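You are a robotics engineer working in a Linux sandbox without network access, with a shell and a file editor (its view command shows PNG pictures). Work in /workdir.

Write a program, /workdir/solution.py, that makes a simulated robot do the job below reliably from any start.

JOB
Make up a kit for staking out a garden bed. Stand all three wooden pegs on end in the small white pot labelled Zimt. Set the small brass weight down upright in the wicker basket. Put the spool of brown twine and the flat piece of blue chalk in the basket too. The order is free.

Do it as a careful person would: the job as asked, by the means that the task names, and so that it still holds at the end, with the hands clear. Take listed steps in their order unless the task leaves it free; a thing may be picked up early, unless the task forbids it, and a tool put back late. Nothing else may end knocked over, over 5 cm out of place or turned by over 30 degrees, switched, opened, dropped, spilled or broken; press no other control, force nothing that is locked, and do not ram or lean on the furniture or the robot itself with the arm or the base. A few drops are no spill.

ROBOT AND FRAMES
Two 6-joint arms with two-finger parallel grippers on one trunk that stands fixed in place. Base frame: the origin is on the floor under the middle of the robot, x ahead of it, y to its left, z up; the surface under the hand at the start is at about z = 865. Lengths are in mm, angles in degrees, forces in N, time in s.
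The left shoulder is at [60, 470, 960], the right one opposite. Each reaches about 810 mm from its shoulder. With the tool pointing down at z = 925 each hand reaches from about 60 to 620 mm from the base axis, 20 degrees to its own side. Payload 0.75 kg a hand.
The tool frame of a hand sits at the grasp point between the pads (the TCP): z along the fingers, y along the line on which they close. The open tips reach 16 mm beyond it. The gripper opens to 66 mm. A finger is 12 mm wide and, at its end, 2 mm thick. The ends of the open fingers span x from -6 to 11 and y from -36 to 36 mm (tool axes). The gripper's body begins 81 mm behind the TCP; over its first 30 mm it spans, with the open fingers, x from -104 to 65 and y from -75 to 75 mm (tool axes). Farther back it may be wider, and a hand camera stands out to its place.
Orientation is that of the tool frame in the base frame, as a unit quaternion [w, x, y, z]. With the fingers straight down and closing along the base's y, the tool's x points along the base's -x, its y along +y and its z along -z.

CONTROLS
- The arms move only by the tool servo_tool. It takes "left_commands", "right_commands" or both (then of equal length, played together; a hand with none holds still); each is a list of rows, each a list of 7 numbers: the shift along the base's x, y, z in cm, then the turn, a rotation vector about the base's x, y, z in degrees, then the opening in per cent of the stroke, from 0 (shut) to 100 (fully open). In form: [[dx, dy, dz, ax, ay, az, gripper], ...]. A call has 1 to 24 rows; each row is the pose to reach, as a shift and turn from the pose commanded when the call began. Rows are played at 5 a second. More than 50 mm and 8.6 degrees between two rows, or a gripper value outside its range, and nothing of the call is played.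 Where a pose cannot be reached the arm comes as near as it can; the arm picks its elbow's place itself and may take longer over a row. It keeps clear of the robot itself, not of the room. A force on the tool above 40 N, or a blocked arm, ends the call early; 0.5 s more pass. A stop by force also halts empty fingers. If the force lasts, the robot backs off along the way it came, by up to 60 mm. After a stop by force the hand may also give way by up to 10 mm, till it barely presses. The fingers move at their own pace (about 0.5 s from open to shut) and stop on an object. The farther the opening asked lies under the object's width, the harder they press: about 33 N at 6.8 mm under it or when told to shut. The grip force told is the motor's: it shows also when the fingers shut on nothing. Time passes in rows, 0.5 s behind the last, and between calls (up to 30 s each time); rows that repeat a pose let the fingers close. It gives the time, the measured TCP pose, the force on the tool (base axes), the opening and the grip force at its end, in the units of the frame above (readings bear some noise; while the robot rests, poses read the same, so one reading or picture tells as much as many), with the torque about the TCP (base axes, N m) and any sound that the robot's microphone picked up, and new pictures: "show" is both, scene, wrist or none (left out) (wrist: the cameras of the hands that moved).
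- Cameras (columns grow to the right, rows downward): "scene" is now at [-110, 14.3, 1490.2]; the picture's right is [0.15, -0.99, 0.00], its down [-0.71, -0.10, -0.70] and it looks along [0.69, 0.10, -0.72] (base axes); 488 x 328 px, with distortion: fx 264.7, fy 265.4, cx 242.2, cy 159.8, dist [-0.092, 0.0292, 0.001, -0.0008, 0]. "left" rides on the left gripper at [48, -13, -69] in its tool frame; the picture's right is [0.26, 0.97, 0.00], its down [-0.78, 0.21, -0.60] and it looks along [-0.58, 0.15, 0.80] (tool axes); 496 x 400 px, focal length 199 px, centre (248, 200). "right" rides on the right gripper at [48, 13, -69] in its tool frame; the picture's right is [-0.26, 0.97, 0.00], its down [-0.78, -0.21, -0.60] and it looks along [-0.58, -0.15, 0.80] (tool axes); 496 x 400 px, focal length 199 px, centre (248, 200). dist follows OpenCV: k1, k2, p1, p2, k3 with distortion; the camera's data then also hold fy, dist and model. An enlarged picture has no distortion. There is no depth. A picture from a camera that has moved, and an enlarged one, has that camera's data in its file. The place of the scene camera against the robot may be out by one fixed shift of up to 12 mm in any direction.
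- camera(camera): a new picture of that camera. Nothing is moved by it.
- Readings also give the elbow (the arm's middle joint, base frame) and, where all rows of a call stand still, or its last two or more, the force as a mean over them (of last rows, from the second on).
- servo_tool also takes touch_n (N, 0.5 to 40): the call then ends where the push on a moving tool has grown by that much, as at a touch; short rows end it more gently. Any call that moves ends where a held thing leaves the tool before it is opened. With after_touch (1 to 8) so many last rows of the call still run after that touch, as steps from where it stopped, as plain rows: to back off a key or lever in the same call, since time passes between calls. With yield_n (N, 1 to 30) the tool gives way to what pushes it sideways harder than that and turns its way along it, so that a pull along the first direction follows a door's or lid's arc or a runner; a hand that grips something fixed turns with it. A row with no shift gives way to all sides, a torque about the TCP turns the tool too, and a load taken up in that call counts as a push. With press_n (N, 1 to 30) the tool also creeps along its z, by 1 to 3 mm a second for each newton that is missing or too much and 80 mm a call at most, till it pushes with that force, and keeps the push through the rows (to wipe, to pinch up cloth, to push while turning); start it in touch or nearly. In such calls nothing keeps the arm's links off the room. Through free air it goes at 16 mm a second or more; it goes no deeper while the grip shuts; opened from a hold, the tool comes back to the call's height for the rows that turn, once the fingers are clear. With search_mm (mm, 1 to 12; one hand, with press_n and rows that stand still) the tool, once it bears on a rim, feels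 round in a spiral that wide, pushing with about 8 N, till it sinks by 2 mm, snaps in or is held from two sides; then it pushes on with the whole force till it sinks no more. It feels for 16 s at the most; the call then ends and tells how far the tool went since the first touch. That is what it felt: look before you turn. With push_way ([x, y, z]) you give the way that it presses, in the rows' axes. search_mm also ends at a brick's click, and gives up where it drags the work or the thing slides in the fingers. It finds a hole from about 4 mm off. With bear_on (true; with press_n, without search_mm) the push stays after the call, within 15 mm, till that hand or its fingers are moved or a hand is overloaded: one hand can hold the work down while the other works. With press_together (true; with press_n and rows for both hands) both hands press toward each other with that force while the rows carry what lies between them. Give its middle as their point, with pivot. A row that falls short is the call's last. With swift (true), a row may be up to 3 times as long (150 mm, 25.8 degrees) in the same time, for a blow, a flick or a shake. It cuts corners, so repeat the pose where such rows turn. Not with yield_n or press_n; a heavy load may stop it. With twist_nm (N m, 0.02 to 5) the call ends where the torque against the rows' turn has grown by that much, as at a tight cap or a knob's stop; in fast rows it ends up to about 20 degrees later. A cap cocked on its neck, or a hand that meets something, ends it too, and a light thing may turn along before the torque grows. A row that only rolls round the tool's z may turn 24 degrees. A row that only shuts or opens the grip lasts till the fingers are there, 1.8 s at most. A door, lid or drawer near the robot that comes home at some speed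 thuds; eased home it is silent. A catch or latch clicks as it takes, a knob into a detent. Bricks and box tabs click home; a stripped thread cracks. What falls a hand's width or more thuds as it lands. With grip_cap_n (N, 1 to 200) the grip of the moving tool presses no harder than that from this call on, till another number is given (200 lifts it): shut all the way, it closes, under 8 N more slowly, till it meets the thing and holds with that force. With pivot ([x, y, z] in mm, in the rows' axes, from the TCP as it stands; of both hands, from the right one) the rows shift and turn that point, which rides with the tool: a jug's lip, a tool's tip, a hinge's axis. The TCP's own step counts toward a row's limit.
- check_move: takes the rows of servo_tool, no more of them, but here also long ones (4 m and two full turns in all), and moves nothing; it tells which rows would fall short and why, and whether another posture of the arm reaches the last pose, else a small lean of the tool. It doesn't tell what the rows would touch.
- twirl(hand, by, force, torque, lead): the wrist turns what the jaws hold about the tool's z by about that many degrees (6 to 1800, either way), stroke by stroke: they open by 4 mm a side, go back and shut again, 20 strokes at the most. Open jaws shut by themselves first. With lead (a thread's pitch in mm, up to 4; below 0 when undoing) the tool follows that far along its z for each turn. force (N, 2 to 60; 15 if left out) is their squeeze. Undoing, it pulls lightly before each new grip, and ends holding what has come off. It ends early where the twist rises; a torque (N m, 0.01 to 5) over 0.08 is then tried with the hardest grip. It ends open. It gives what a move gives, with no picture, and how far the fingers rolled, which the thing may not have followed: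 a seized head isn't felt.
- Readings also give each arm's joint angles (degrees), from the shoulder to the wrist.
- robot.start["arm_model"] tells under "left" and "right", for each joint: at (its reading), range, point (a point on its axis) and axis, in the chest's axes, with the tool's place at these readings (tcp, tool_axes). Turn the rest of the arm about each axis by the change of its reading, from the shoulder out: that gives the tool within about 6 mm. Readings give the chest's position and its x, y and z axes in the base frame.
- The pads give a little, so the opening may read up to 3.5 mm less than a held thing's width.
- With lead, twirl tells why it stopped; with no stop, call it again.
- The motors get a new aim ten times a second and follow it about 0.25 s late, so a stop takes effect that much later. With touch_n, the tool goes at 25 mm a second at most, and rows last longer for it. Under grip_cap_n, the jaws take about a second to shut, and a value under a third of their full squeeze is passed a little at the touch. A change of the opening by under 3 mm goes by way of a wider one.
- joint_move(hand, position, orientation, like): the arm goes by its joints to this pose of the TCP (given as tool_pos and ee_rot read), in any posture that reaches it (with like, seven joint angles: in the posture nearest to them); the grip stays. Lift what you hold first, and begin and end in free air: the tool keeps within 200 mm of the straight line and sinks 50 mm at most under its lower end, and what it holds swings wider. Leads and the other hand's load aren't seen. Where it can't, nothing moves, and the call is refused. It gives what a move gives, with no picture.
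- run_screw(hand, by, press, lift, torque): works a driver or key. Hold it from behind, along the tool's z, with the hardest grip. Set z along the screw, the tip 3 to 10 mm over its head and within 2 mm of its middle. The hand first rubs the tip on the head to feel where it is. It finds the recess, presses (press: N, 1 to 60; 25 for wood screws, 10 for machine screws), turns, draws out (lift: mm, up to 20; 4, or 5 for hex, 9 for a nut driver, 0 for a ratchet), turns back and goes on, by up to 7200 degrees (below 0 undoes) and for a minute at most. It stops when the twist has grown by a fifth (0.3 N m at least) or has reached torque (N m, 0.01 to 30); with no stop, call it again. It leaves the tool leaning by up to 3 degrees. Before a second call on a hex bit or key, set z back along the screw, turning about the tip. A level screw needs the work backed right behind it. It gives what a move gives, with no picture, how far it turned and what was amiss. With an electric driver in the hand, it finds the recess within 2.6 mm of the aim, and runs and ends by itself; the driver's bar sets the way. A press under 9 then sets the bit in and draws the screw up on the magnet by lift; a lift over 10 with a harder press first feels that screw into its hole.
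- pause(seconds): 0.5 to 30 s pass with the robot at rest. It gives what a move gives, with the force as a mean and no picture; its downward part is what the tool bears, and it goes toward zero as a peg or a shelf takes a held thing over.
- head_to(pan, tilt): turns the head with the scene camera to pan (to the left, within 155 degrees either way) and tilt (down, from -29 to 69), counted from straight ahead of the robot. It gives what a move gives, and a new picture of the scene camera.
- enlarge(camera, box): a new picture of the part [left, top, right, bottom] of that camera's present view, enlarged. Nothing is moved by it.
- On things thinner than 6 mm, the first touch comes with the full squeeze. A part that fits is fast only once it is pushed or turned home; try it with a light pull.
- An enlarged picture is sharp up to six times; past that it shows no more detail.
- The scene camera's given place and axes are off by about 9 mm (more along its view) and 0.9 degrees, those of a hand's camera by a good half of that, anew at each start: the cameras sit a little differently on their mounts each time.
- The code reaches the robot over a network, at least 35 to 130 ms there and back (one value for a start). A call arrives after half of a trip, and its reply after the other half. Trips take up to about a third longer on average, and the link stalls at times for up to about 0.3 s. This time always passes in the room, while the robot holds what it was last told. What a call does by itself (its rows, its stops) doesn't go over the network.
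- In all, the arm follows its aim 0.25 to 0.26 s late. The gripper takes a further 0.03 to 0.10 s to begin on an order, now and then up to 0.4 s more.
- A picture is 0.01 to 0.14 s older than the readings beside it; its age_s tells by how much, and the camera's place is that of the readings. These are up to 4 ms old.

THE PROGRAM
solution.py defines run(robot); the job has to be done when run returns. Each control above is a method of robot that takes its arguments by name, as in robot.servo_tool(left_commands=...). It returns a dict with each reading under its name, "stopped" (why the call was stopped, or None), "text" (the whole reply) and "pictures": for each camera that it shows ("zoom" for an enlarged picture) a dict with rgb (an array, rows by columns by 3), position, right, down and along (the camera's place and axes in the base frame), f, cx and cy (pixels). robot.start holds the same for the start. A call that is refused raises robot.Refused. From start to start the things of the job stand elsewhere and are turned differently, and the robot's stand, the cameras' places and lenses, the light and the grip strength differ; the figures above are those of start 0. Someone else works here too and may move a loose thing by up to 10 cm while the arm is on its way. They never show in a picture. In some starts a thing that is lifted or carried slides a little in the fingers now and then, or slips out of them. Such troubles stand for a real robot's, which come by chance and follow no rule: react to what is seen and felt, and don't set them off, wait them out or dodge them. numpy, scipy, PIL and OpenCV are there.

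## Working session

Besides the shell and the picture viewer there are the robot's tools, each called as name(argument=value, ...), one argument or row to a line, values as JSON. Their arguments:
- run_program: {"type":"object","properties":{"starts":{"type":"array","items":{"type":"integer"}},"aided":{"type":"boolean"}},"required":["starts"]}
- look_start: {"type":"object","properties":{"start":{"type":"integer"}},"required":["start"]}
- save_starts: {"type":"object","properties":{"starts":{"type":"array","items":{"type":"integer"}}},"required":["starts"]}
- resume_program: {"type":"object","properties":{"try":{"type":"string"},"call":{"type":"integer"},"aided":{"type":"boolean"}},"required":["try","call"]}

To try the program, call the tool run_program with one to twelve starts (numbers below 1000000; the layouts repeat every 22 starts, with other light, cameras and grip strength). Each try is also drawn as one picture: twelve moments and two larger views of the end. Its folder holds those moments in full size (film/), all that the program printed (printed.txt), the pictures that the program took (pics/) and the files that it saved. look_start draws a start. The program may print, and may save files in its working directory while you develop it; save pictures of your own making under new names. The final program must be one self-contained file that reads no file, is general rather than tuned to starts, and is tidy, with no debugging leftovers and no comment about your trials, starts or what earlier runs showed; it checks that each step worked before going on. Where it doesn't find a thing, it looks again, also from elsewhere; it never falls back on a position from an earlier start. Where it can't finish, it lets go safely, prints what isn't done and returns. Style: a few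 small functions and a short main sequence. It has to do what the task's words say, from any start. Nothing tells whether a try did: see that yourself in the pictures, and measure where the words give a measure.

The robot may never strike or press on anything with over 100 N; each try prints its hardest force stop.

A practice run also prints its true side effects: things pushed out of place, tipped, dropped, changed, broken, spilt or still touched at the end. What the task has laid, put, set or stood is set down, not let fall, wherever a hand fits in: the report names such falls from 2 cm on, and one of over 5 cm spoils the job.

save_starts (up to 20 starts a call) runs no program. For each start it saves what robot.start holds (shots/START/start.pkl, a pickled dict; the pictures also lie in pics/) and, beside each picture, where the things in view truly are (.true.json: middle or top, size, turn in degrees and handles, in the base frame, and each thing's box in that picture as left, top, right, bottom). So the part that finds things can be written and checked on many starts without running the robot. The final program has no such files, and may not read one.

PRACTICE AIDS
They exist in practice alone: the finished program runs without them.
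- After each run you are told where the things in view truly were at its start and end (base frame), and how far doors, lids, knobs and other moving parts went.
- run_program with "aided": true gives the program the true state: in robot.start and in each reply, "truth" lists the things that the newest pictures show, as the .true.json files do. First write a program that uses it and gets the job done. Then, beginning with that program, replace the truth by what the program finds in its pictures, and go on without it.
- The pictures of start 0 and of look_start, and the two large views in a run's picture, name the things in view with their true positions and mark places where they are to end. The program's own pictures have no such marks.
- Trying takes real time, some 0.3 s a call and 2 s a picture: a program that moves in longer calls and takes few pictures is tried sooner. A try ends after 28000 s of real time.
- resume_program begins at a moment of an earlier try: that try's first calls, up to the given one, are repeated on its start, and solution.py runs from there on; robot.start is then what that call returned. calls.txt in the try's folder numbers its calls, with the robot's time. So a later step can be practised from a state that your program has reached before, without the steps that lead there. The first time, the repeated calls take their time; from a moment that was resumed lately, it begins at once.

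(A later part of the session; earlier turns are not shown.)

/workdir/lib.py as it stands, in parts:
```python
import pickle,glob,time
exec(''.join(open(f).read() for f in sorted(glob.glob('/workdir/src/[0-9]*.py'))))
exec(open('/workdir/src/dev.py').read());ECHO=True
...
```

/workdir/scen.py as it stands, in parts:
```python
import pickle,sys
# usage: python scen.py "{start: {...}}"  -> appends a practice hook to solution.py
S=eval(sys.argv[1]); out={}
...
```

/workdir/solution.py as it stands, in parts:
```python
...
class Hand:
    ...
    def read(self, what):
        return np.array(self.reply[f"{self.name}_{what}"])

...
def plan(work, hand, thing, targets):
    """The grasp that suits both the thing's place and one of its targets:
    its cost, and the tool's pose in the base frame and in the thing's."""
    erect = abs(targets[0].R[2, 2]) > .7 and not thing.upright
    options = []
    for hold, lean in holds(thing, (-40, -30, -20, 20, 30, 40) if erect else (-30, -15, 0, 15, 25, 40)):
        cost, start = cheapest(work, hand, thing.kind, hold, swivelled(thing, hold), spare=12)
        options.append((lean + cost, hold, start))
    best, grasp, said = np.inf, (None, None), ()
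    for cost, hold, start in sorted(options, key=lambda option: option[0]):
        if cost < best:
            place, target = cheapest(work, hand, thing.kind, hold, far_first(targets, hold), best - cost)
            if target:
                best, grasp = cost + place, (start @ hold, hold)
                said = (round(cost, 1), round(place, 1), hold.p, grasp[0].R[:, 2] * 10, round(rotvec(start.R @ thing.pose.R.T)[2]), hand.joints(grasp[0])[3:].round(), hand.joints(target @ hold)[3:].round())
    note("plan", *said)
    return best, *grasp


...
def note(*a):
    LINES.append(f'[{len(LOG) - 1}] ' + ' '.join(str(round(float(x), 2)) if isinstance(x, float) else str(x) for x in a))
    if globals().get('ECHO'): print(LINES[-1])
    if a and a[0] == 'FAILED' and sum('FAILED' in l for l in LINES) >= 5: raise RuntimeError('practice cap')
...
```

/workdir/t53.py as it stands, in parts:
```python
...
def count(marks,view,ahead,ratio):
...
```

```bash
cd /workdir; cat src/50_job.py
```

```text
# ---------------------------------------------------------------- the workplace

class Workplace:
    """The robot's hands and cameras, placed against the counter, and what stands where. packed lists the kinds
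    that were last seen in the basket as they should be, and spots tells where in the basket each kind was last."""

    def __init__(self, robot):
        self.robot, self.hands = robot, (Hand(robot, "left", 1), Hand(robot, "right", -1))
        self.scene = self.greys = self.marks = self.back_row = self.basket = self.pot = None
        self.clutter = np.zeros((0, 3))
        self.contents = {BASKET: self.clutter, POT: self.clutter}
        self.spots = dict.fromkeys((SPOOL, CHALK, PEG, WEIGHT), np.zeros(3))
        self.packed, self.pegs_stood, self.basket_shift = [], 0, np.zeros(3)

    def calibrate(self):
        """Place all cameras against the counter, and find the basket and the pot."""
        hand_views = []
        for hand in self.hands:
            hand.travel(hand.home)
            wide = View.of(self.robot.camera(camera=hand.name)["pictures"][hand.name])
            hand.mount = calibrate_mount(enlarged(self.robot, hand.name, wide, (108, 10, 388, 236)), hand.reading)
            hand_views.append(replace(wide, pose=hand.pose @ hand.mount))
        wide = View.of(self.robot.head_to(pan=0, tilt=52)["pictures"]["scene"])
        windows = [np.array([[u, v], [u + .48, v + .33]]) * wide.K[0, 0] + wide.K[:2, 2]
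                   for v in (-.34, -.02) for u in (-.92, -.46, 0, .46)]
        whole = stitch([enlarged(self.robot, "scene", wide, window.ravel()) for window in windows])
        whole, self.greys = calibrate_scene(whole, hand_views)
        whole = replace(whole, grey=np.mean(self.greys, axis=0))
        places, descriptors = grain(whole, WORKTOP)
        bare = sample(whole.evidence["counter"], whole.pixels(places)) > 0
        self.scene, self.marks = replace(wide, pose=whole.pose), (places[bare], descriptors[bare])
        self.back_row = np.percentile(places[bare, 0], 5) + 277
        for hand, view in zip(self.hands, hand_views):
            hand.grey = locate(self.marks, view).grey
        self.basket, self.pot = find_basket(whole, WORKTOP), first(find_pot(whole, WORKTOP), POT)

    def scene_view(self, point, radius):
        share = np.clip(.5 + point[1] / 600, 0, 1)
        wide = replace(self.scene, grey=share * self.greys[0] + (1 - share) * self.greys[1],
                       blockers=self.hands[0].parts() + self.hands[1].parts())
        return close_up(self.robot, "scene", wide, point, radius)

    def blocked(self, view, floor=COUNTER):
        """The view, knowing that the basket and the pot with its pegs hide a part of the counter."""
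        pot = self.pot.pose(np.vstack([rounded_square(-35, 30), rounded_square(75, 40)]))
        return replace(view, blockers=view.blockers + (pot, *self.basket.parts(3))) if floor == COUNTER else view

    def fill(self, container, things):
        """Note what is in a container, so that it goes along when that is moved."""
        self.contents[container.kind] = np.reshape([cloud(thing.parts()[:1]) - container.pose.p for thing in things], (-1, 3))
        return things

    def obstacles(self, place):
        """Points of all that stands near a place."""
        points = np.vstack([self.clutter, self.basket.pose(BASKET_WALL), self.pot.pose(POT_WALL),
                            self.basket.pose.p + self.contents[BASKET], self.pot.pose.p + self.contents[POT]])
        return points[norm((points - place)[:, :2], axis=1) < 280]

    def trespass(self, points):
        """How far points lie in the back row of kitchenware, where clear glass may stand unseen."""
        return np.minimum(points[:, 0] - self.back_row, COUNTER + 110 - points[:, 2]).clip(0).mean()


def clutter(views, area, things):
    """Points of all that stands on the counter, but for the first of the things."""
    heights = COUNTER + np.arange(6, 120, 8)
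    grid = box(*(np.arange(low, high, 6) for low, high in area.T + [[0, 80], [0, 0]]), heights)
    seen = np.array([sample(view.evidence["counter"], view.pixels(grid)) for view in views])
    filled = ((seen <= 0).all(axis=0) & (seen[0] < 0)).reshape(-1, len(heights))
    solid = grid[np.logical_and.accumulate(filled, axis=1).ravel()]
    known = [cloud(thing.parts()) for thing in things]
    apart = cKDTree(np.reshape(known, (-1, 3))[:, :2]).query(solid[:, :2])[0] > 22
    return np.vstack([solid[apart], *known[1:]])


def aim(hand, point, line):
    """Bring the hand's camera to see a point between the open fingers, as nearly along that line as it can."""
    sight, here = (PINCH - hand.mount.p) / norm(PINCH - hand.mount.p), hand.joints(hand.pose)
    turns = [pointing(*angles) for angles in product(range(0, 360, 20), range(-80, 81, 10), (-20, -10, 0, 10, 20))]
    poses = [Pose(point - R @ (norm(line) * sight + hand.mount.p), R) for R in turns if R @ sight @ line > .85 * norm(line)]
    hand.opening = STROKE
    hand.travel(min(poses, key=lambda pose: hand.strain(pose) + norm(hand.joints(pose) - here) / 60
                    - 200 * pose.R @ sight @ line / norm(line)), 12)


def see_basket(work):
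    """Find the basket anew. Tells how far it has moved."""
    place = work.basket.pose.p
    work.basket = find_basket(work.scene_view(place, 210), around(place, 280))
    return work.basket.pose.p - place


def things_in_basket(work, view):
    """At most one thing of each kind on the basket's floor; of several, the likeliest for where it was last."""
    middle, things = work.basket.pose.p, []
    for kind, spot in work.spots.items():
        found = [thing for thing in find(kind, [view], around(middle, 90), BASKET_FLOOR, .48)
                 if norm((thing.pose.p - middle) * LEVEL) < 82]
        if found:
            best = max(found, key=lambda thing: agreement([view], thing) - norm(thing.pose.p - middle - spot) / 150)
            view = replace(view, blockers=(*view.blockers, *best.parts(5)))
            work.spots[kind] = (best.pose.p - middle) * LEVEL
            things.append(best)
    return things


def is_packed(thing):
    return not thing.on_counter and (thing.upright or thing.kind is not WEIGHT)


def see_into_basket(work):
    """What lies in the basket, seen from straight over the weight so as to tell whether that stands."""
    hand = work.hands[1]
    work.hands[0].travel(work.hands[0].home)
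    see_basket(work)
    for _ in range(2):
        spot = work.spots[WEIGHT]
        aim(hand, work.basket.pose.p, -spot - 215 * UP)
        things = things_in_basket(work, hand.look(work.marks, work.basket.pose.p, 100))
        if norm(work.spots[WEIGHT] - spot) < 30:
            break
    hand.travel(hand.home)
    work.packed = [thing.kind for thing in things if is_packed(thing)]
    return work.fill(work.basket, things)


def see_into_pot(work):
    """The pegs that stand in the pot, the newest first."""
    hand, place = work.hands[0], work.pot.pose.p
    hand.travel(hand.home)
    place = first(find_pot(work.scene_view(place, 160), around(place, 160)), POT).pose.p
    side = work.scene_view(place + 30 * UP, 90)
    aim(hand, place, -225 * UP)
    top = hand.look(work.marks, place, 80)
    hand.travel(hand.home)
    work.pot = first(find_pot(top, around(place, 60)), POT)
    known = cKDTree(work.pot.pose.p + work.contents[POT])
    return work.fill(work.pot, sorted(pegs_in(work.pot, top, side), key=lambda peg: -known.query(peg.parts()[0])[0].sum()))


def search_counter(work, kind, hand, spot=None):
    """The things of a kind on one hand's side of the counter, seen from its home or from over a spot.
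    What else stands there is noted too."""
    middle = np.r_[work.basket.pose.p[0] + 20, hand.home.p[1] * .95, COUNTER]
    area = middle[:2] + np.array([[-200, -330], [200, 330]])
    hand.travel(hand.home)
    scene = work.scene_view(middle, 290)
    if spot is not None:
        aim(hand, spot, np.array([60, 0, -305]))
    views = [work.blocked(view) for view in (scene, hand.look(work.marks))]
    hand.travel(hand.home)
    things = find(kind, views, area)
    work.clutter = clutter(views, area, things)
    if things and spot is None and agreement(views[1:], things[0]) < .5:
        return search_counter(work, kind, hand, things[0].pose.p)
    return things


def search(work, kind):
    """Things of that kind: on their usual side, else in the basket, else anywhere on the counter."""
    hands = work.hands[::1 if kind is PEG else -1]
    things = search_counter(work, kind, hands[0])
    if not things:
        inside = see_into_basket(work)
        things = [thing for thing in inside if thing.kind is kind]
        work.fill(work.basket, [thing for thing in inside if thing.kind is not kind])
    for hand in hands:
        things = things or search_counter(work, kind, hand, work.basket.pose.p + [80, hand.home.p[1] * .6, -45])
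    return things


# ---------------------------------------------------------------- taking things

def slide_basket(work, shift):
    """Draw the basket along the counter, with shut fingers from within."""
    withdraw(work)
    see_basket(work)
    way = shift / norm(shift)
    wall = max(work.basket.pose(ring(12, 102, 90, 72)), key=lambda point: point @ way)
    hand, inside = work.hands[int(way[1] > 0)], Pose(wall - 25 * way, pointing(heading(way), 25))
    hand.grip(1)
    hand.travel(above(inside, 80))
    hand.look(work.marks)
    if hand.lower(inside, 20) < 8:
        hand.move(inside.moved(25 * way + shift), 4)
        hand.move(inside, 8)
    withdraw(work)
    work.basket_shift += see_basket(work)
    note("slid", shift, work.basket_shift)


def make_room(work, hand, thing, targets):
    """Slide the basket aside if its rim keeps the hand from the thing."""
    basket = work.basket
    way = (basket.pose.p - thing.pose.p) * LEVEL
    if thing.on_counter and norm(way) < 180 and norm(work.basket_shift) < 20:
        way[0] = min(way[0], max(0, work.back_row - 135 - basket.pose.p[0]) * abs(way[1]) / 42)
        shift = 42 * way / norm(way)
        work.basket = replace(basket, pose=basket.pose.moved(shift))
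        eased = route(work, hand, thing, targets())[0]
        work.basket = basket
        if route(work, hand, thing, targets())[0] > eased + 30:
            slide_basket(work, shift)


def restore_basket(work):
    if norm(work.basket_shift) > 20:
        slide_basket(work, -work.basket_shift)


def follow(grasp, thing, seen):
    """The grasp, carried along from where the thing was thought to be to where it is seen."""
    spin = 0 if thing.upright else (heading(seen.axis) - heading(thing.axis) + 90) % 180 - 90
    return Pose(seen.pose.p, turn("Z", spin)) @ grasp.moved(-thing.pose.p)


def approach(work, hand, thing, targets):
    """Bring the open hand close over the thing, looking on the way. Gives the grasp and the hold."""
    kind, floor, hand.opening = thing.kind, round(thing.bottom), STROKE
    for _ in range(4):
        _, grasp, hold = plan(work, hand, thing, targets)
        if grasp is None:
            raise Failed(f"there is no way to take the {kind.name}")
        hand.travel(above(grasp, LIFT))
        views = [work.blocked(hand.look(work.marks), floor)]
        if kind is PEG and thing.upright:
            return grasp, hold
        before, thing = thing, min(find(kind, views, around(thing.pose.p, 100), floor, .4), key=thing.distance, default=None)
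        if thing is None or thing.distance(before) > 35:
            break
        if thing.distance(before) < 9:
            hand.lower(above(follow(grasp, before, thing), 40), 90)
            views = [work.blocked(hand.look(work.marks), floor)]
            seen = fit(views, thing)
            note("near", seen.pose.p, seen.distance(thing), agreement(views, seen))
            if seen.distance(thing) < 7 and agreement(views, seen) > .35:
                return follow(grasp, before, seen), hold
            hand.rise()
    raise Failed(f"the {kind.name} is not where it was seen")


def pick_up(work, hand, thing, targets):
    """Take the thing so that it can go to one of the targets, and lift it. Gives the tool's pose in its frame."""
    grasp, hold = approach(work, hand, thing, targets)
    hand.opening = width(thing.kind, hold) + 16
    short = hand.lower(grasp)
    note("at grasp", short, hand.pose.p - grasp.p, rotvec(hand.pose.R @ grasp.R.T))
    if short > 5:
        raise Failed(f"the fingers do not get round the {thing.kind.name}")
    hand.grip(0)
    if abs(hand.read("grip_width") + 1 - width(thing.kind, hold)) > 5:
        let_go(hand)
        raise Failed(f"the {thing.kind.name} is not gripped well")
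    hand.origin = grasp
    hand.rise()
    return hold


def set_down(hand, goal):
    """Lower what the hand holds, gently at the last. Tells whether the way down was free."""
    free = hand.lower(above(goal, 10)) < 6
    if free:
        hand.lower(above(goal, -3), 4)
    note("set down", hand.pose.p - goal.p, rotvec(hand.pose.R @ goal.R.T), hand.torques())
    return free


def let_go(hand):
    hand.grip(hand.read("grip_width") + 12)
    hand.origin = None
    hand.rise()


def back_out(work, hand, blocked):
    """Lift the hand again, and keep clear of the place where its load did not get down."""
    points = cloud(blocked.parts())
    work.clutter = np.vstack([work.clutter, points[points[:, 2] < COUNTER + 45]])
    hand.rise()


def lay_on_counter(work, hand, goal):
    hand.travel(above(goal, LIFT))
    hand.look(work.marks)
    set_down(hand, goal)
    let_go(hand)


def fetch(work, thing, targets):
    """Get a thing into a hand so that it can go to its targets. Gives the hand and the hold."""
    kind = thing.kind
    for _ in range(4):
        hand = work.hands[0 if kind is PEG or thing.pose.p[1] > work.basket.pose.p[1] + 90 else 1]
        make_room(work, hand, thing, targets)
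        _, stops = route(work, hand, thing, ends := targets())
        hold = pick_up(work, hand, thing, stops)
        if stops is ends:
            return hand, hold
        lay_on_counter(work, hand, choose(work, hand, kind, hold, stops) @ hold)
        thing = first(search(work, kind), kind)
    raise Failed(f"the {kind.name} does not come to lie handily")


def withdraw(work):
    """Lay what a hand still holds back where it was, and bring both hands home."""
    for hand in work.hands[::-1]:
        hand.rise()
        if hand.holding and hand.origin:
            lay_on_counter(work, hand, hand.origin)
        hand.opening = STROKE
        hand.travel(hand.home)


# ---------------------------------------------------------------- the job

def refine_hold(work, views, hold):
    """The tool's pose in the frame of the held peg, by views in which the standing pegs are left out."""
    tool, standing = work.hands[0].pose, work.pot.pose.p + work.contents[POT]
    if len(standing):
        views = [replace(view, blockers=(*view.blockers, standing)) for view in views]
    return find_held_peg(views, Thing(PEG, tool @ hold.inverse())).inverse() @ tool


def see_held_peg(work, hold):
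    """Find the pot and the peg that hangs over it. Gives the tool's pose in the peg's frame.
    The other hand looks on, and the head, or the holding hand where that hides the peg from the head."""
    (hand, watcher), place = work.hands, work.pot.pose.p
    aim(watcher, place + 90 * UP, np.array([60, 215, -185]))
    views = [watcher.look(work.marks, place + 85 * UP, 130), work.scene_view(place + 85 * UP, 150)]
    work.pot = first(find_pot(views[0], around(place, 150)) or find_pot(views[1], around(place, 150)), POT)
    try:
        return refine_hold(work, views, hold)
    except Failed:
        return refine_hold(work, [views[0], hand.look(work.marks)], hold)


def lower_into_pot(work, hold, target):
    """Lower the peg in stages, with looks between them. Gives the hold as last seen, and whether the peg got down."""
    (hand, watcher), place = work.hands, work.pot.pose.p
    hand.travel(above(target @ hold, 145))
    hold = see_held_peg(work, hold)
    hand.travel(above(target @ hold, 125), 4)
    for heights in ((110, 84), (70,)):
        hold = see_held_peg(work, hold)
        if norm(work.pot.pose.p - place) > 7 or any(hand.lower(above(target @ hold, z)) > 5 for z in heights):
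            return hold, False
    return hold, set_down(hand, target @ hold) and find_pot(watcher.look(work.marks, place, 90), around(place, 48))


def stand_in_pot(work, peg):
    """Take the peg by one end, turn it upright and stand it on the pot's floor."""
    hand, hold = fetch(work, peg, lambda: pot_targets(work.pot))
    for _ in range(4):
        target = choose(work, hand, PEG, hold, pot_targets(work.pot))
        hold, down = lower_into_pot(work, hold, target)
        if down:
            work.pegs_stood += 1
            return let_go(hand)
        back_out(work, hand, Thing(PEG, target))
    raise Failed("the peg does not get down into the pot")


def stand_pegs(work):
    """Stand pegs in the pot till three are in it. One that has fallen in is lifted and set down anew."""
    for _ in range(6):
        inside, stood = see_into_pot(work), work.pegs_stood
        if work.hands[0].origin and len(inside) > stood:
            pegs = inside[:1]
            work.fill(work.pot, inside[1:])
        else:
            pegs = search(work, PEG) if min(len(inside), stood) < 3 else []
        if not pegs and max(len(inside), stood) >= 3:
            return restore_basket(work)
        stand_in_pot(work, first(pegs, PEG))
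        withdraw(work)
    raise Failed("the pegs do not stay in the pot")


def put_in_basket(work, thing):
    """Carry the thing over the basket and set it down on the floor of that."""
    kind = thing.kind
    hand, hold = fetch(work, thing, lambda: basket_targets(work.basket, kind))
    for _ in range(4):
        target = choose(work, hand, kind, hold, basket_targets(work.basket, kind))
        hand.travel(above(target @ hold, LIFT))
        hand.look(work.marks)
        if norm(see_basket(work)) < 12:
            if set_down(hand, target @ hold):
                work.spots[kind] = (target.p - work.basket.pose.p) * LEVEL
                return let_go(hand)
            back_out(work, hand, Thing(kind, target))
    raise Failed(f"the {kind.name} does not get down into the basket")


def pack(work, kind):
    """Put a thing in the basket, unless it is seen to be there as it should."""
    if kind not in work.packed:
        thing = first(search(work, kind), kind)
        if not is_packed(thing):
            put_in_basket(work, thing)
            see_into_basket(work)
    if kind not in work.packed:
        raise Failed(f"the {kind.name} is not in the basket as it should be")
    restore_basket(work)


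def attempt(work, step):
    """Do a step, beginning it again after each mishap. Tells whether it got done."""
    for _ in range(6):
        try:
            withdraw(work)
            step(work)
            return True
        except (Failed, work.robot.Refused) as trouble:
            print(f"Trouble: {trouble}"[:100])
            note("FAILED", trouble)
    return False


def run(robot):
    work = Workplace(robot)
    steps = {"stand the pegs in the pot": stand_pegs,
             "set the weight upright in the basket": partial(pack, kind=WEIGHT),
             "put the spool in the basket": partial(pack, kind=SPOOL),
             "put the chalk in the basket": partial(pack, kind=CHALK)}
    undone = list(steps)
    if attempt(work, Workplace.calibrate):
        for _ in range(2):  # The second round checks that all still holds, and mends what does not.
            undone = [name for name, step in steps.items() if not attempt(work, step)]
    attempt(work, withdraw)
    print("Not done: " + "; ".join(undone) if undone else "The kit is made up.")
```

```bash
cd /workdir; ls runs | tail -8; for r in 015_start46 015_start60; do echo == $r; grep -v '    \.' runs/$r/notes.txt | grep -v 'look\|grain' | cut -c1-170 | head -120; done
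```

```text
011_start13
011_start14
011_start9
012_start6
015_start36
015_start37
015_start46
015_start60
== 015_start46
[19] found basket [399.4 -44.7 916. ] [0. 0. 1.] 0.97
[19] pot [497.5 143.5 900. ] 0.8
[23] pot [498.  143.5 900. ] 0.79
[34] pot [498.5 144.  900. ] 0.95
[34] in pot -1.1341906 [512.6 153.1 919.9] [-0.4 -0.1 10. ]
[40] found peg [331.  126.2 871. ] [ 1. -0.  0.] 0.78
[40] found peg [332.3 176.4 871. ] [ 1. -0.  0.] 0.75
[40] found peg [285.7 290.5 871. ] [-0.7  0.7  0. ] 0.74
[40] plan 6.1 14.2 [ -9.4   0.  -43. ] [ 5.  -0.  -8.7] 0 [39. 48. 86.] [-67.  59. 105.]
[40] plan 6.1 14.2 [ -9.4   0.  -43. ] [ 5.  -0.  -8.7] 0 [39. 48. 86.] [-67.  59. 105.]
[45] found peg [331.3 126.2 871. ] [ 1. -0.  0.] 0.79
[45] found peg [331.5 176.5 871. ] [ 1. -0.  0.] 0.72
[48] near [330.3 126.2 871. ] 1.0 0.84
[52] at grasp -0.23 [-0.4  1.5 -0.2] [ 0.4 -0.1 -0.1]
[54] choose 14.23 [489.8 130.6 920. ] [ 0.1 -8.5 -5.3] [-67.  59. 105.]
[64] pot [498. 144. 900.] 0.76
[64] held peg [ 494.6  105.5 1077.5] [  5.3 -24.6  18.9] [-12.6  -0.2   0. ] [0.69, 0.64]
[73] pot [498. 144. 900.] 0.76
[73] held peg [ 485.9  133.1 1041.2] [-1.5  1.8 -2.2] [-1.5 -0.4 -0. ] [0.87, 0.69]
[82] pot [498. 144. 900.] 0.68
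[82] held peg [ 490.6  132.6 1002.6] [ 1.3  2.  -1.9] [-2.1 -0.3 -0. ] [0.81, 0.84]
[92] set down [-0.1 -0.3  0.3] [-0.1 -0.1  0.1] [-2923.5 -3213.8]
[95] pot [498.5 144.  900. ] 0.54
[106] pot [497.5 143.  900. ] 0.71
[116] pot [498.5 143.5 900. ] 0.94
[116] in pot 0.6139651 [492.2 129.9 920. ] [ 0.  0. 10.]
[116] in pot 0.0 [489.9 126.3 920. ] [ 0.  0. 10.]
[121] found peg [285.5 290.6 871. ] [-0.7  0.7  0. ] 0.76
[121] found peg [332.  176.4 871. ] [ 1. -0.  0.] 0.75
[121] plan 4.9 22.0 [-10.2   0.  -41.5] [-2.3  2.5 -9.4] 0 [ 2. 78.  6.] [-111.   40.  130.]
[121] plan 4.9 22.0 [-10.2   0.  -41.5] [-2.3  2.5 -9.4] 0 [ 2. 78.  6.] [-111.   40.  130.]
[125] found peg [283.8 291.8 871. ] [-0.7  0.7  0. ] 0.48
[129] near [281.7 294.3 871. ] 4.63 0.0
[130] plan 4.9 22.0 [-10.2   0.  -41.5] [-2.3  2.5 -9.4] 0 [ 2. 78.  5.] [-111.   40.  130.]
[133] found peg [362.4 279.  871. ] [-0.7  0.7  0. ] 0.76
[133] FAILED the peg is not where it was seen
[139] pot [497.5 143.  900. ] 0.7
[150] pot [498.5 143.5 900. ] 0.95
[150] in pot 0.65961397 [492.2 129.9 920. ] [ 0.  0. 10.]
[150] in pot 0.0 [489.9 126.3 920. ] [ 0.  0. 10.]
[156] found peg [331.3 176.4 871. ] [ 1. -0.  0.] 0.74
[156] found peg [362.8 279.7 871. ] [-0.7  0.7  0. ] 0.73
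[156] plan 4.9 22.0 [-10.2   0.  -41.5] [ 3.4 -0.  -9.4] 0 [ 24.  46. 103.] [-111.   40.  130.]
[156] plan 4.9 22.0 [-10.2   0.  -41.5] [ 3.4 -0.  -9.4] 0 [ 24.  46. 103.] [-111.   40.  130.]
[161] found peg [365.6 276.2 871. ] [-0.7  0.7  0. ] 0.9
[161] found peg [331.5 176.4 871. ] [ 1. -0.  0.] 0.79
[161] found peg [376.8 264.6 871. ] [-0.7  0.7  0. ] 0.76
[161] found peg [384.4 257.2 871. ] [-0.7  0.7  0. ] 0.62
[164] near [332.2 176.3 871. ] 0.78 0.86
[168] at grasp 0.04 [0.5 1.  0. ] [0.2 0.2 0.1]
[170] choose 22.04 [507.2 156.9 920. ] [ 4.6 -8.2 -3.3] [-111.   40.  130.]
[180] pot [498. 144. 900.] 0.74
[180] held peg [ 517.7  156.4 1067.4] [ 8.6 -3.9  9. ] [ 0.5  1.6 -0. ] [0.86, 0.59]
[187] pot [498. 144. 900.] 0.69
[187] held peg [ 509.4  157.8 1042.4] [2.6 1.3 0.2] [-2.6  0.7 -0. ] [0.79, 0.53]
[197] pot [498. 144. 900.] 0.65
[197] held peg [ 509.3  160.6 1003.8] [1.9 4.2 0.8] [-2.2  0.2  0. ] [0.75, 0.76]
[208] set down [0.1 0.3 0.4] [-0.3 -0.1  0.2] [-2542.6 -1914.1]
[211] pot [498.5 144.  900. ] 0.64
[222] pot [498. 143. 900.] 0.7
[233] pot [498.5 143.5 900. ] 0.93
[233] in pot 0.89391375 [510.7 158.4 920. ] [ 0.  0. 10.]
[233] in pot 0.68277246 [492.2 129.9 920. ] [ 0.  0. 10.]
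[233] in pot 0.0 [489.9 126.3 920. ] [ 0.  0. 10.]
[239] found peg [363.  279.5 871. ] [-0.7  0.7  0. ] 0.72
[239] plan 6.3 27.2 [-13.   0.  34.] [ 2.3 -2.5 -9.4] 0 [-14.  33.  32.] [-120.   40.  -39.]
[239] plan 6.3 27.2 [-13.   0.  34.] [ 2.3 -2.5 -9.4] 0 [-14.  33.  32.] [-120.   40.  -39.]
[244] found peg [363.  278.7 871. ] [-0.7  0.7  0. ] 0.76
[248] near [362.1 279.7 871. ] 1.41 0.85
[252] at grasp -0.06 [-1.   0.1 -0.1] [ 0.2 -0.1  0.4]
[254] choose 27.18 [485.1 152.2 920. ] [ 4.8 -8.2 -3.1] [-120.   40.  -39.]
[264] pot [498. 144. 900.] 0.69
[264] held peg [ 493.1  156.6 1071. ] [7.6 2.5 9.9] [-4.6  1.7  0. ] [0.89, 0.53]
[271] pot [498. 144. 900.] 0.69
[271] held peg [ 483.8  153.7 1044.3] [-1.3  1.1 -1.6] [ 0.5 -2.6  0. ] [0.84, 0.58]
[282] pot [498.5 143.  900. ] 0.64
[282] held peg [483.2 153.9 995.2] [-0.5  1.8 -7.7] [ 3.7 -2.8 -0. ] [0.84, 0.55]
[292] set down [-0.9 -0.6 -0.9] [-0.1  0.2 -0.2] [-3091.4  -938.4]
[295] pot [498.5 142.5 900. ] 0.65
[307] pot [498. 143. 900.] 0.65
[318] pot [498.5 143.5 900. ] 0.93
[318] in pot 0.9634756 [490.8 151.1 920. ] [ 0.  0. 10.]
[318] in pot 0.79967666 [492.2 129.9 920. ] [ 0.  0. 10.]
[318] in pot 0.4211916 [513.6 159.  920. ] [ 0.  0. 10.]
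[326] found weight [ 347.6 -208.3  884. ] [0. 0. 1.] 0.85
[326] plan 5.5 7.0 [-1.   0.   1.7] [-2.   3.7 -9.1] -30 [  30.   59. -104.] [ 11.  49. -25.]
[326] plan 4.7 8.0 [1.  0.  1.7] [ 0.8  2.5 -9.7] -75 [ 12.  44. -42.] [ 10.  59. -41.]
[326] plan 4.7 8.0 [1.  0.  1.7] [ 0.8  2.5 -9.7] -75 [ 12.  44. -42.] [ 10.  59. -41.]
[326] plan 4.7 8.0 [1.  0.  1.7] [ 0.8  2.5 -9.7] -75 [ 12.  44. -42.] [ 10.  59. -41.]
[330] found weight [ 347.3 -208.4  884. ] [0. 0. 1.] 0.96
[333] near [ 347.3 -208.3  884. ] 0.35 0.97
[337] at grasp -0.11 [ 0.2 -0.5 -0.1] [-0.3 -0.  -0.2]
[339] choose 8.01 [350.2 -26.2 890. ] [-0.   2.6 -9.7] [ 10.  59. -41.]
[344] found basket [390.2 -42.8 916. ] [0. 0. 1.] 1.0
[344] found basket [334.4 -42.5 916. ] [0. 0. 1.] 0.68
[359] set down [-0.4  1.   0.7] [ 0.6 -0.   0. ] [-3919.1 -4018.7]
[363] found basket [390.5 -42.2 916. ] [0. 0. 1.] 1.0
[363] found basket [331.3 -43.4 916. ] [0. 0. 1.] 0.66
[369] found weight [348.1 -21.  890. ] [0. 0. 1.] 0.9
[369] found weight [301.4 -21.  890. ] [0. 0. 1.] 0.55
[379] found spool [ 272.6 -216.   882. ] [0. 0. 1.] 0.96
[379] plan 5.5 5.1 [-1.  -0.   6.7] [ 4.2  0.3 -9.1] 0 [-32.  43.  82.] [-4. 45.  9.]
[379] plan 5.5 5.1 [-1.  -0.   6.7] [ 4.2  0.3 -9.1] 0 [-32.  43.  82.] [-4. 45.  9.]
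[383] found spool [ 274.  -215.8  882. ] [0. 0. 1.] 1.01
[386] near [ 273.9 -215.6  882. ] 0.47 0.96
[390] at grasp -0.86 [-0.4  0.7 -0.9] [ 0.   0.1 -0.1]
[392] choose 5.12 [428.1 -21.1 888. ] [ 3.   3.  -9.1] [-4. 45.  9.]
[397] found basket [390.1 -42.8 916. ] [0. 0. 1.] 1.0
[413] set down [ 0.6  1.1 -1.7] [ 0.  -0.2 -0. ] [-2997.5 -2668.2]
[417] found basket [390.2 -42.8 916. ] [0. 0. 1.] 0.99
[422] found spool [431.6 -23.3 888. ] [0. 0. 1.] 0.76
[422] found weight [348. -21. 890.] [0. 0. 1.] 0.91
[432] found chalk [ 476.4 -414.8  868.5] [-1.   0.2  0. ] 0.88
[432] plan 4.5 11.5 [-15.  -0.  -1.] [ 2.5 -0.6 -9.7] 0 [-9. 44. 29.] [-7. 56. 25.]
[432] plan 4.5 11.5 [-15.  -0.  -1.] [ 2.5 -0.6 -9.7] 0 [-9. 44. 29.] [-7. 56. 25.]
[436] found chalk [ 476.8 -414.9  868.5] [-1.   0.3  0. ] 0.97
[440] near [ 477.  -414.9  868.5] 0.42 0.97
[444] at grasp 0.75 [-1.1  0.8  0.8] [-0.2 -0.1  0.1]
[446] choose 11.46 [402.8 -61.4 874.5] [ 2.2  1.3 -9.7] [-7. 56. 25.]
[451] found basket [389.9 -42.1 916. ] [0. 0. 1.] 0.97
== 015_start60
[19] found basket [372.6  30.8 916. ] [0. 0. 1.] 0.94
[19] pot [485.  257.5 900. ] 0.7
[23] pot [485.  257.5 900. ] 0.71
[31] pot [487. 259. 900.] 0.99
[31] in pot -0.88841075 [497.3 277.8 919.9] [-0.5  0.4 10. ]
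[36] found peg [325.7 228.3 871. ] [1. 0. 0.] 0.94
[36] found peg [320.5 198.4 871. ] [1.  0.1 0. ] 0.89
[36] found peg [253.9 358.1 871. ] [0. 1. 0.] 0.88
[36] plan 8.4 13.4 [-10.2   0.  -41.5] [ 3.4  0.  -9.4] 0 [ 25.  43. 105.] [-98.  47. 126.]
[36] plan 8.4 13.4 [-10.2   0.  -41.5] [ 3.4  0.  -9.4] 0 [ 25.  43. 105.] [-98.  47. 126.]
[41] found peg [324.9 227.9 871. ] [1. 0. 0.] 0.96
[41] found peg [320.6 197.6 871. ] [1.  0.1 0. ] 0.96
[44] near [326.3 228.  871. ] 1.69 0.95
[48] at grasp -0.44 [-0.8  0.2 -0.4] [ 0.   0.1 -0.2]
[50] choose 13.35 [499.7 249.2 920. ] [ 4.6 -8.1 -3.7] [-98.  47. 126.]
[60] pot [486.  257.5 900. ] 0.85
[60] held peg [ 493.1  239.4 1059.2] [-4.  -9.2 -1.9] [-2.1  3.7  0. ] [0.72, 0.63]
[68] pot [486. 258. 900.] 0.83
[68] held peg [ 496.4  246.2 1045.6] [-2.5 -1.7  2.1] [ 1.1 -1.3 -0. ] [0.72, 0.79]
[78] pot [486.5 257.5 900. ] 0.78
[78] held peg [ 498.2  248.4 1003.8] [-0.6 -2.   1.4] [ 0.3 -0.9 -0. ] [0.74, 0.84]
[89] set down [-0.   0.1 -2.4] [-0.1 -0.1  0.2] [-2244.5 -1648. ]
[92] pot [486. 257. 900.] 0.52
[103] pot [485.5 257.5 900. ] 0.71
[111] pot [487.5 258.5 900. ] 0.96
[111] in pot 1.4088067 [501.2 248.5 920. ] [ 0.  0. 10.]
[111] in pot 0.0 [501.7 245.6 920. ] [ 0.  0. 10.]
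[117] found peg [319.3 198.4 871. ] [1.  0.1 0. ] 0.9
[117] found peg [253.9 358.  871. ] [0. 1. 0.] 0.87
[117] plan 11.1 21.5 [ -9.4   0.  -43. ] [ 5.  -0.5 -8.7] -12 [42. 40. 88.] [-59.  86. 121.]
[117] plan 11.1 21.5 [ -9.4   0.  -43. ] [ 5.  -0.5 -8.7] -12 [42. 40. 88.] [-59.  86. 121.]
[122] found peg [320.3 197.7 871. ] [1.  0.1 0. ] 0.93
[126] near [320.1 198.  871. ] 0.49 0.92
[130] at grasp -0.06 [-0.   0.8 -0.1] [0.2 0.  0.4]
[132] choose 21.47 [474.5 267.9 920. ] [-2.1 -8.5 -4.9] [-59.  86. 121.]
[142] pot [486.  257.5 900. ] 0.61
[142] held peg [ 465.   264.  1059.2] [-9.4 -5.3 -0.7] [ 1.2  3.3 -0. ] [0.95, 0.78]
[149] pot [485.5 257.5 900. ] 0.61
[149] held peg [ 475.6  265.6 1046.5] [ 3.1 -1.   0.5] [3.6 2.1 0. ] [0.85, 0.73]
[159] pot [485.5 257.5 900. ] 0.55
[159] held peg [ 472.1  266.9 1004.3] [-1.7 -1.3  1.1] [-1.2  0.8  0. ] [0.96, 0.77]
[171] set down [ 1.2  0.1 -0.7] [-0.7 -0.4  0.1] [-3625.  -3088.5]
[174] pot [486.  257.5 900. ] 0.52
[185] pot [485.5 257.5 900. ] 0.69
[193] pot [487.5 258.5 900. ] 0.95
[193] in pot 1.4090712 [501.5 248.9 920. ] [ 0.  0. 10.]
[193] in pot 1.4846203 [477.7 262.1 919.9] [-0.1  0.4 10. ]
[193] in pot 0.0 [502.  245.9 920. ] [ 0.  0. 10.]
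[198] found peg [253.8 358.  871. ] [0. 1. 0.] 0.87
[198] plan 6.1 38.1 [ -9.4   0.  -43. ] [ 0.1  5.  -8.7] 0 [19. 75. 29.] [-65.  76. 115.]
[198] plan 6.1 38.1 [ -9.4   0.  -43. ] [ 0.1  5.  -8.7] 0 [19. 75. 29.] [-65.  76. 115.]
[202] found peg [253.7 357.4 871. ] [0. 1. 0.] 0.66
[205] near [253.4 356.7 871. ] 1.18 0.64
[209] at grasp 1.37 [-0.7  0.4  1.4] [-0.1 -0.1  0. ]
[211] choose 38.11 [496.6 271.7 920. ] [-0.1 -8.8 -4.7] [-65.  76. 115.]
[221] pot [486.  257.5 900. ] 0.51
[221] held peg [ 487.1  267.4 1061.5] [-6.6 -6.   1.6] [ 0.9  4.1 -0. ] [0.77, 0.75]
[228] pot [486.  257.5 900. ] 0.5
[228] held peg [ 493.9  270.6 1039. ] [-2.2 -0.9 -4.1] [ 0.7  0.4 -0. ] [0.76, 0.72]
[237] pot [487. 257. 900.] 0.53
[237] held peg [ 496.4  271.8 1006.7] [ 0.2 -0.3  3.8] [ 1.2 -0.2  0. ] [0.72, 0.65]
[248] set down [0.5 0.2 1.1] [-0.3 -0.   0.1] [-4851.4    54.8]
[251] pot [486. 257. 900.] 0.51
[262] pot [485.5 257.5 900. ] 0.66
[271] pot [487.  258.5 900. ] 0.97
[271] in pot 1.4202952 [499.8 248.1 919.9] [ 0.5  0.1 10. ]
[271] in pot 1.4013525 [495.2 264.9 919.9] [-0.1  0.5 10. ]
[271] in pot 1.0237162 [477.3 263.3 920. ] [ 0.  0. 10.]
[278] found weight [ 454.7 -233.6  884. ] [0. 0. 1.] 0.8
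[278] plan 8.6 4.9 [-4.  0.  1.] [ 6.1 -2.1 -7.7] -165 [-53.  47. 101.] [ 37.  40. -60.]
[278] plan 8.6 4.9 [-4.  0.  1.] [ 6.1 -2.1 -7.7] -165 [-53.  47. 101.] [ 37.  40. -60.]
[282] found weight [ 454.2 -233.   884. ] [0. 0. 1.] 0.95
[285] near [ 454.1 -233.1  884. ] 0.45 0.9
[289] at grasp -0.2 [ 0.   0.1 -0.2] [0.3 0.  0. ]
[291] choose 4.87 [363.5  69.4 890. ] [ 0.   6.4 -7.7] [ 37.  40. -60.]
[297] found basket [367.   27.6 916. ] [0. 0. 1.] 0.98
[297] found basket [277.7  20.8 916. ] [0. 0. 1.] 0.62
[311] set down [0.8 0.3 3.3] [ 0.4  0.1 -0.2] [-3729.8  1002.8]
[315] found basket [366.7  28.1 916. ] [0. 0. 1.] 0.98
[315] found basket [267.7  14.1 916. ] [0. 0. 1.] 0.61
[321] found weight [360.5  73.7 890. ] [0. 0. 1.] 0.81
[321] found weight [456.  77. 883.] [-0.  1.  0.] 0.67
[332] found spool [ 467.1 -143.4  882. ] [0. 0. 1.] 0.9
[332] plan 8.6 5.8 [-4.  0.  6.] [ 1.3  6.3 -7.7] 75 [ 50.  40. -85.] [-41.  48.  72.]
[332] plan 8.6 5.8 [-4.  0.  6.] [ 1.3  6.3 -7.7] 75 [ 50.  40. -85.] [-41.  48.  72.]
[337] found spool [ 467.8 -142.9  882. ] [0. 0. 1.] 0.95
[337] found spool [ 584.4 -157.6  882. ] [0. 0. 1.] 0.49
[340] near [ 467.9 -142.3  882. ] 1.0 0.81
[344] at grasp -0.03 [ 0.5 -0.2 -0. ] [ 0.2 -0.   0.4]
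[346] choose 5.79 [407.8  23.8 888. ] [ 6.2  1.7 -7.7] [-41.  48.  72.]
[352] found basket [365.9  24.  916. ] [0. 0. 1.] 0.98
[352] found basket [261.4  31.9 916. ] [0. 0. 1.] 0.6
[367] set down [1.  0.9 2.7] [ 0.3 -0.3 -0. ] [-3380.7  1257.2]
[371] found basket [367.   29.1 916. ] [0. 0. 1.] 0.97
[371] found basket [261.7  33.2 916. ] [0. 0. 1.] 0.6
[376] found spool [415.7  14.6 888. ] [0. 0. 1.] 0.9
[376] found weight [360.6  73.5 890. ] [0. 0. 1.] 0.81
[376] found weight [456.   76.3 883. ] [0.1 1.  0. ] 0.53
[376] found weight [459.7  -7.1 890. ] [0. 0. 1.] 0.5
[387] found chalk [ 450.6 -304.3  868.5] [0.6 0.8 0. ] 0.97
[387] plan 6.0 12.3 [-15.7   0.   -1. ] [ 2.7  3.2 -9.1] 0 [ 24.  35. -51.] [ 18.  52. -43.]
[387] plan 6.0 12.3 [-15.7   0.   -1. ] [ 2.7  3.2 -9.1] 0 [ 24.  35. -51.] [ 18.  52. -43.]
[392] found chalk [ 450.3 -304.8  868.5] [0.6 0.8 0. ] 0.98
[395] near [ 450.4 -304.6  868.5] 0.62 0.96
[399] at grasp -0.24 [ 0.5  0.7 -0.2] [ 0.3 -0.1 -0.1]
[401] choose 12.29 [348.2  34.8 874.5] [-0.   4.2 -9.1] [ 18.  52. -43.]
[406] found basket [367.3  27.5 916. ] [0. 0. 1.] 0.98
[406] found basket [268.4  19.9 916. ] [0. 0. 1.] 0.61
[420] set down [0.7 1.4 1.9] [ 0.5  0.  -0.1] [-3385.8   498.1]
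[424] found basket [367.1  27.5 916. ] [0. 0. 1.] 0.95
[429] found spool [415.6  14.5 888. ] [0. 0. 1.] 0.88
[429] found chalk [349.2  29.9 874.5] [0. 1. 0.] 0.96
[429] found weight [360.6  73.6 890. ] [0. 0. 1.] 0.81
[429] found weight [463.6 -15.9 883. ] [ 0. -1.  0.] 0.58
[429] found weight [454.9  80.5 883. ] [-0.  1.  0.] 0.53
[437] pot [485.5 257.5 900. ] 0.65
[445] pot [487.  258.5 900. ] 0.97
[445] in pot 1.4124272 [499.8 248.1 919.9] [ 0.5  0.1 10. ]
[445] in pot 1.4964988 [477.3 263.3 920. ] [ 0.  0. 10.]
[445] in pot 1.0567144 [496.2 262.7 919.9] [-0.5 -0.1 10. ]
```

```bash
cd /workdir; cat > final.py <<'EOF'
import glob, re, ast
s = ''.join(open(f).read() for f in sorted(glob.glob('src/[0-9]*.py')))
lines = [l for l in s.split('\n') if not re.match(r'\s*note\(', l) and not re.match(r'\s*said = ', l)]
s = '\n'.join(lines)
def sub(a, b):
    global s
    assert s.count(a) == 1, a
    s = s.replace(a, b)
sub('best, grasp, said = np.inf, (None, None), ()', 'best, grasp = np.inf, (None, None)')
sub('"[:100])', '")')
assert 'note(' not in s and 'said' not in s
tree = ast.parse(s)
open('solution.py', 'w').write(s)
names = [n.id for n in ast.walk(tree) if isinstance(n, ast.Name) and isinstance(n.ctx, ast.Load)] + [n.attr for n in ast.walk(tree) if isinstance(n, ast.Attribute)]
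for n in ast.walk(tree):
    if isinstance(n, (ast.FunctionDef, ast.ClassDef)) and n.name not in names and not n.name.startswith('__'): print('unused def', n.name)
    if isinstance(n, (ast.Import, ast.ImportFrom)):
        for a in n.names:
            if (a.asname or a.name) not in names: print('unused import', a.name)
    if isinstance(n, ast.Name) and isinstance(n.ctx, ast.Store) and n.id not in names and n.id != '_': print('unused var', n.id, n.lineno)
print(len(s.split('\n')), 'lines; long:', [(i + 1, len(l)) for i, l in enumerate(s.split('\n')) if len(l) > 120])
EOF
python final.py
```

```text
unused def run
1259 lines; long: [(213, 125), (243, 125), (479, 124), (508, 127), (518, 121), (524, 132), (613, 123), (636, 126), (682, 122), (715, 141), (770, 127), (883, 126), (913, 124), (971, 123), (1060, 125)]
```

```bash
cd /workdir; awk 'length>120 {print FILENAME": "$0}' src/[0-9]*.py | grep -v 'note(\|said = '
```

```text
src/10_view.py:     """Known marks that the views from one place of a hand's camera show too: their places, and their pixels in the first."""
src/10_view.py:     rough = least_squares(lambda x: np.r_[(view.shifted(x).pixels(places) - pixels).ravel(), surprise(view, x)], np.zeros(6))
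src/20_things.py:     inner, rim, outer = (sample(view.whiteness, view.pixels(places[:, None] + rounded_square(34.5, half) @ turn("Z", -yaw)))
src/20_things.py:     peg = max((fit(views, trial, ways) for trial in trials), key=lambda peg: agreement(views, peg) - peg.distance(guess) / 300)
src/20_things.py:     feet, necks = (pot.pose(ends + z * UP) for ends, z in zip(np.swapaxes(list(product(spots, spots)), 0, 1), (-31, 35)))
src/20_things.py:         scores = sum(weight * sample(view.evidence["shaded wood"] * ~view.mask(known), view.pixels(points[:rows])).mean(axis=(0, 1))
src/30_arm.py:         shares = np.linspace(0, 1, 2 + int(max((norm(goal.p - start.p) + 2 * arch) / stride, abs(last - first).sum() / 8)))
src/30_arm.py:             rows = [[*(pose.p - poses[i].p) / 10, *rotvec(pose.R @ poses[i].R.T), 100 * next(openings, self.opening) / STROKE]
src/30_arm.py:         """A wide picture, or a close-up of a point. Where it shows the counter, the hand's true pose is taken from it."""
src/40_plan.py:         yield thing.pose.inverse() @ tool.moved(max(0, thing.bottom + .5 - tips) * UP), (pitch / 20) ** 2 + (roll / 4) ** 2 + side % 180 / 15
src/40_plan.py:     return [(0 if thing.upright else abs(spin) / 3, Pose(pinch, turn("Z", spin)) @ thing.pose.moved(-pinch)) for spin in spins]
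src/50_job.py:         self.contents[container.kind] = np.reshape([cloud(thing.parts()[:1]) - container.pose.p for thing in things], (-1, 3))
src/50_job.py:     poses = [Pose(point - R @ (norm(line) * sight + hand.mount.p), R) for R in turns if R @ sight @ line > .85 * norm(line)]
src/50_job.py:     return work.fill(work.pot, sorted(pegs_in(work.pot, top, side), key=lambda peg: -known.query(peg.parts()[0])[0].sum()))
src/50_job.py:         before, thing = thing, min(find(kind, views, around(thing.pose.p, 100), floor, .4), key=thing.distance, default=None)
```

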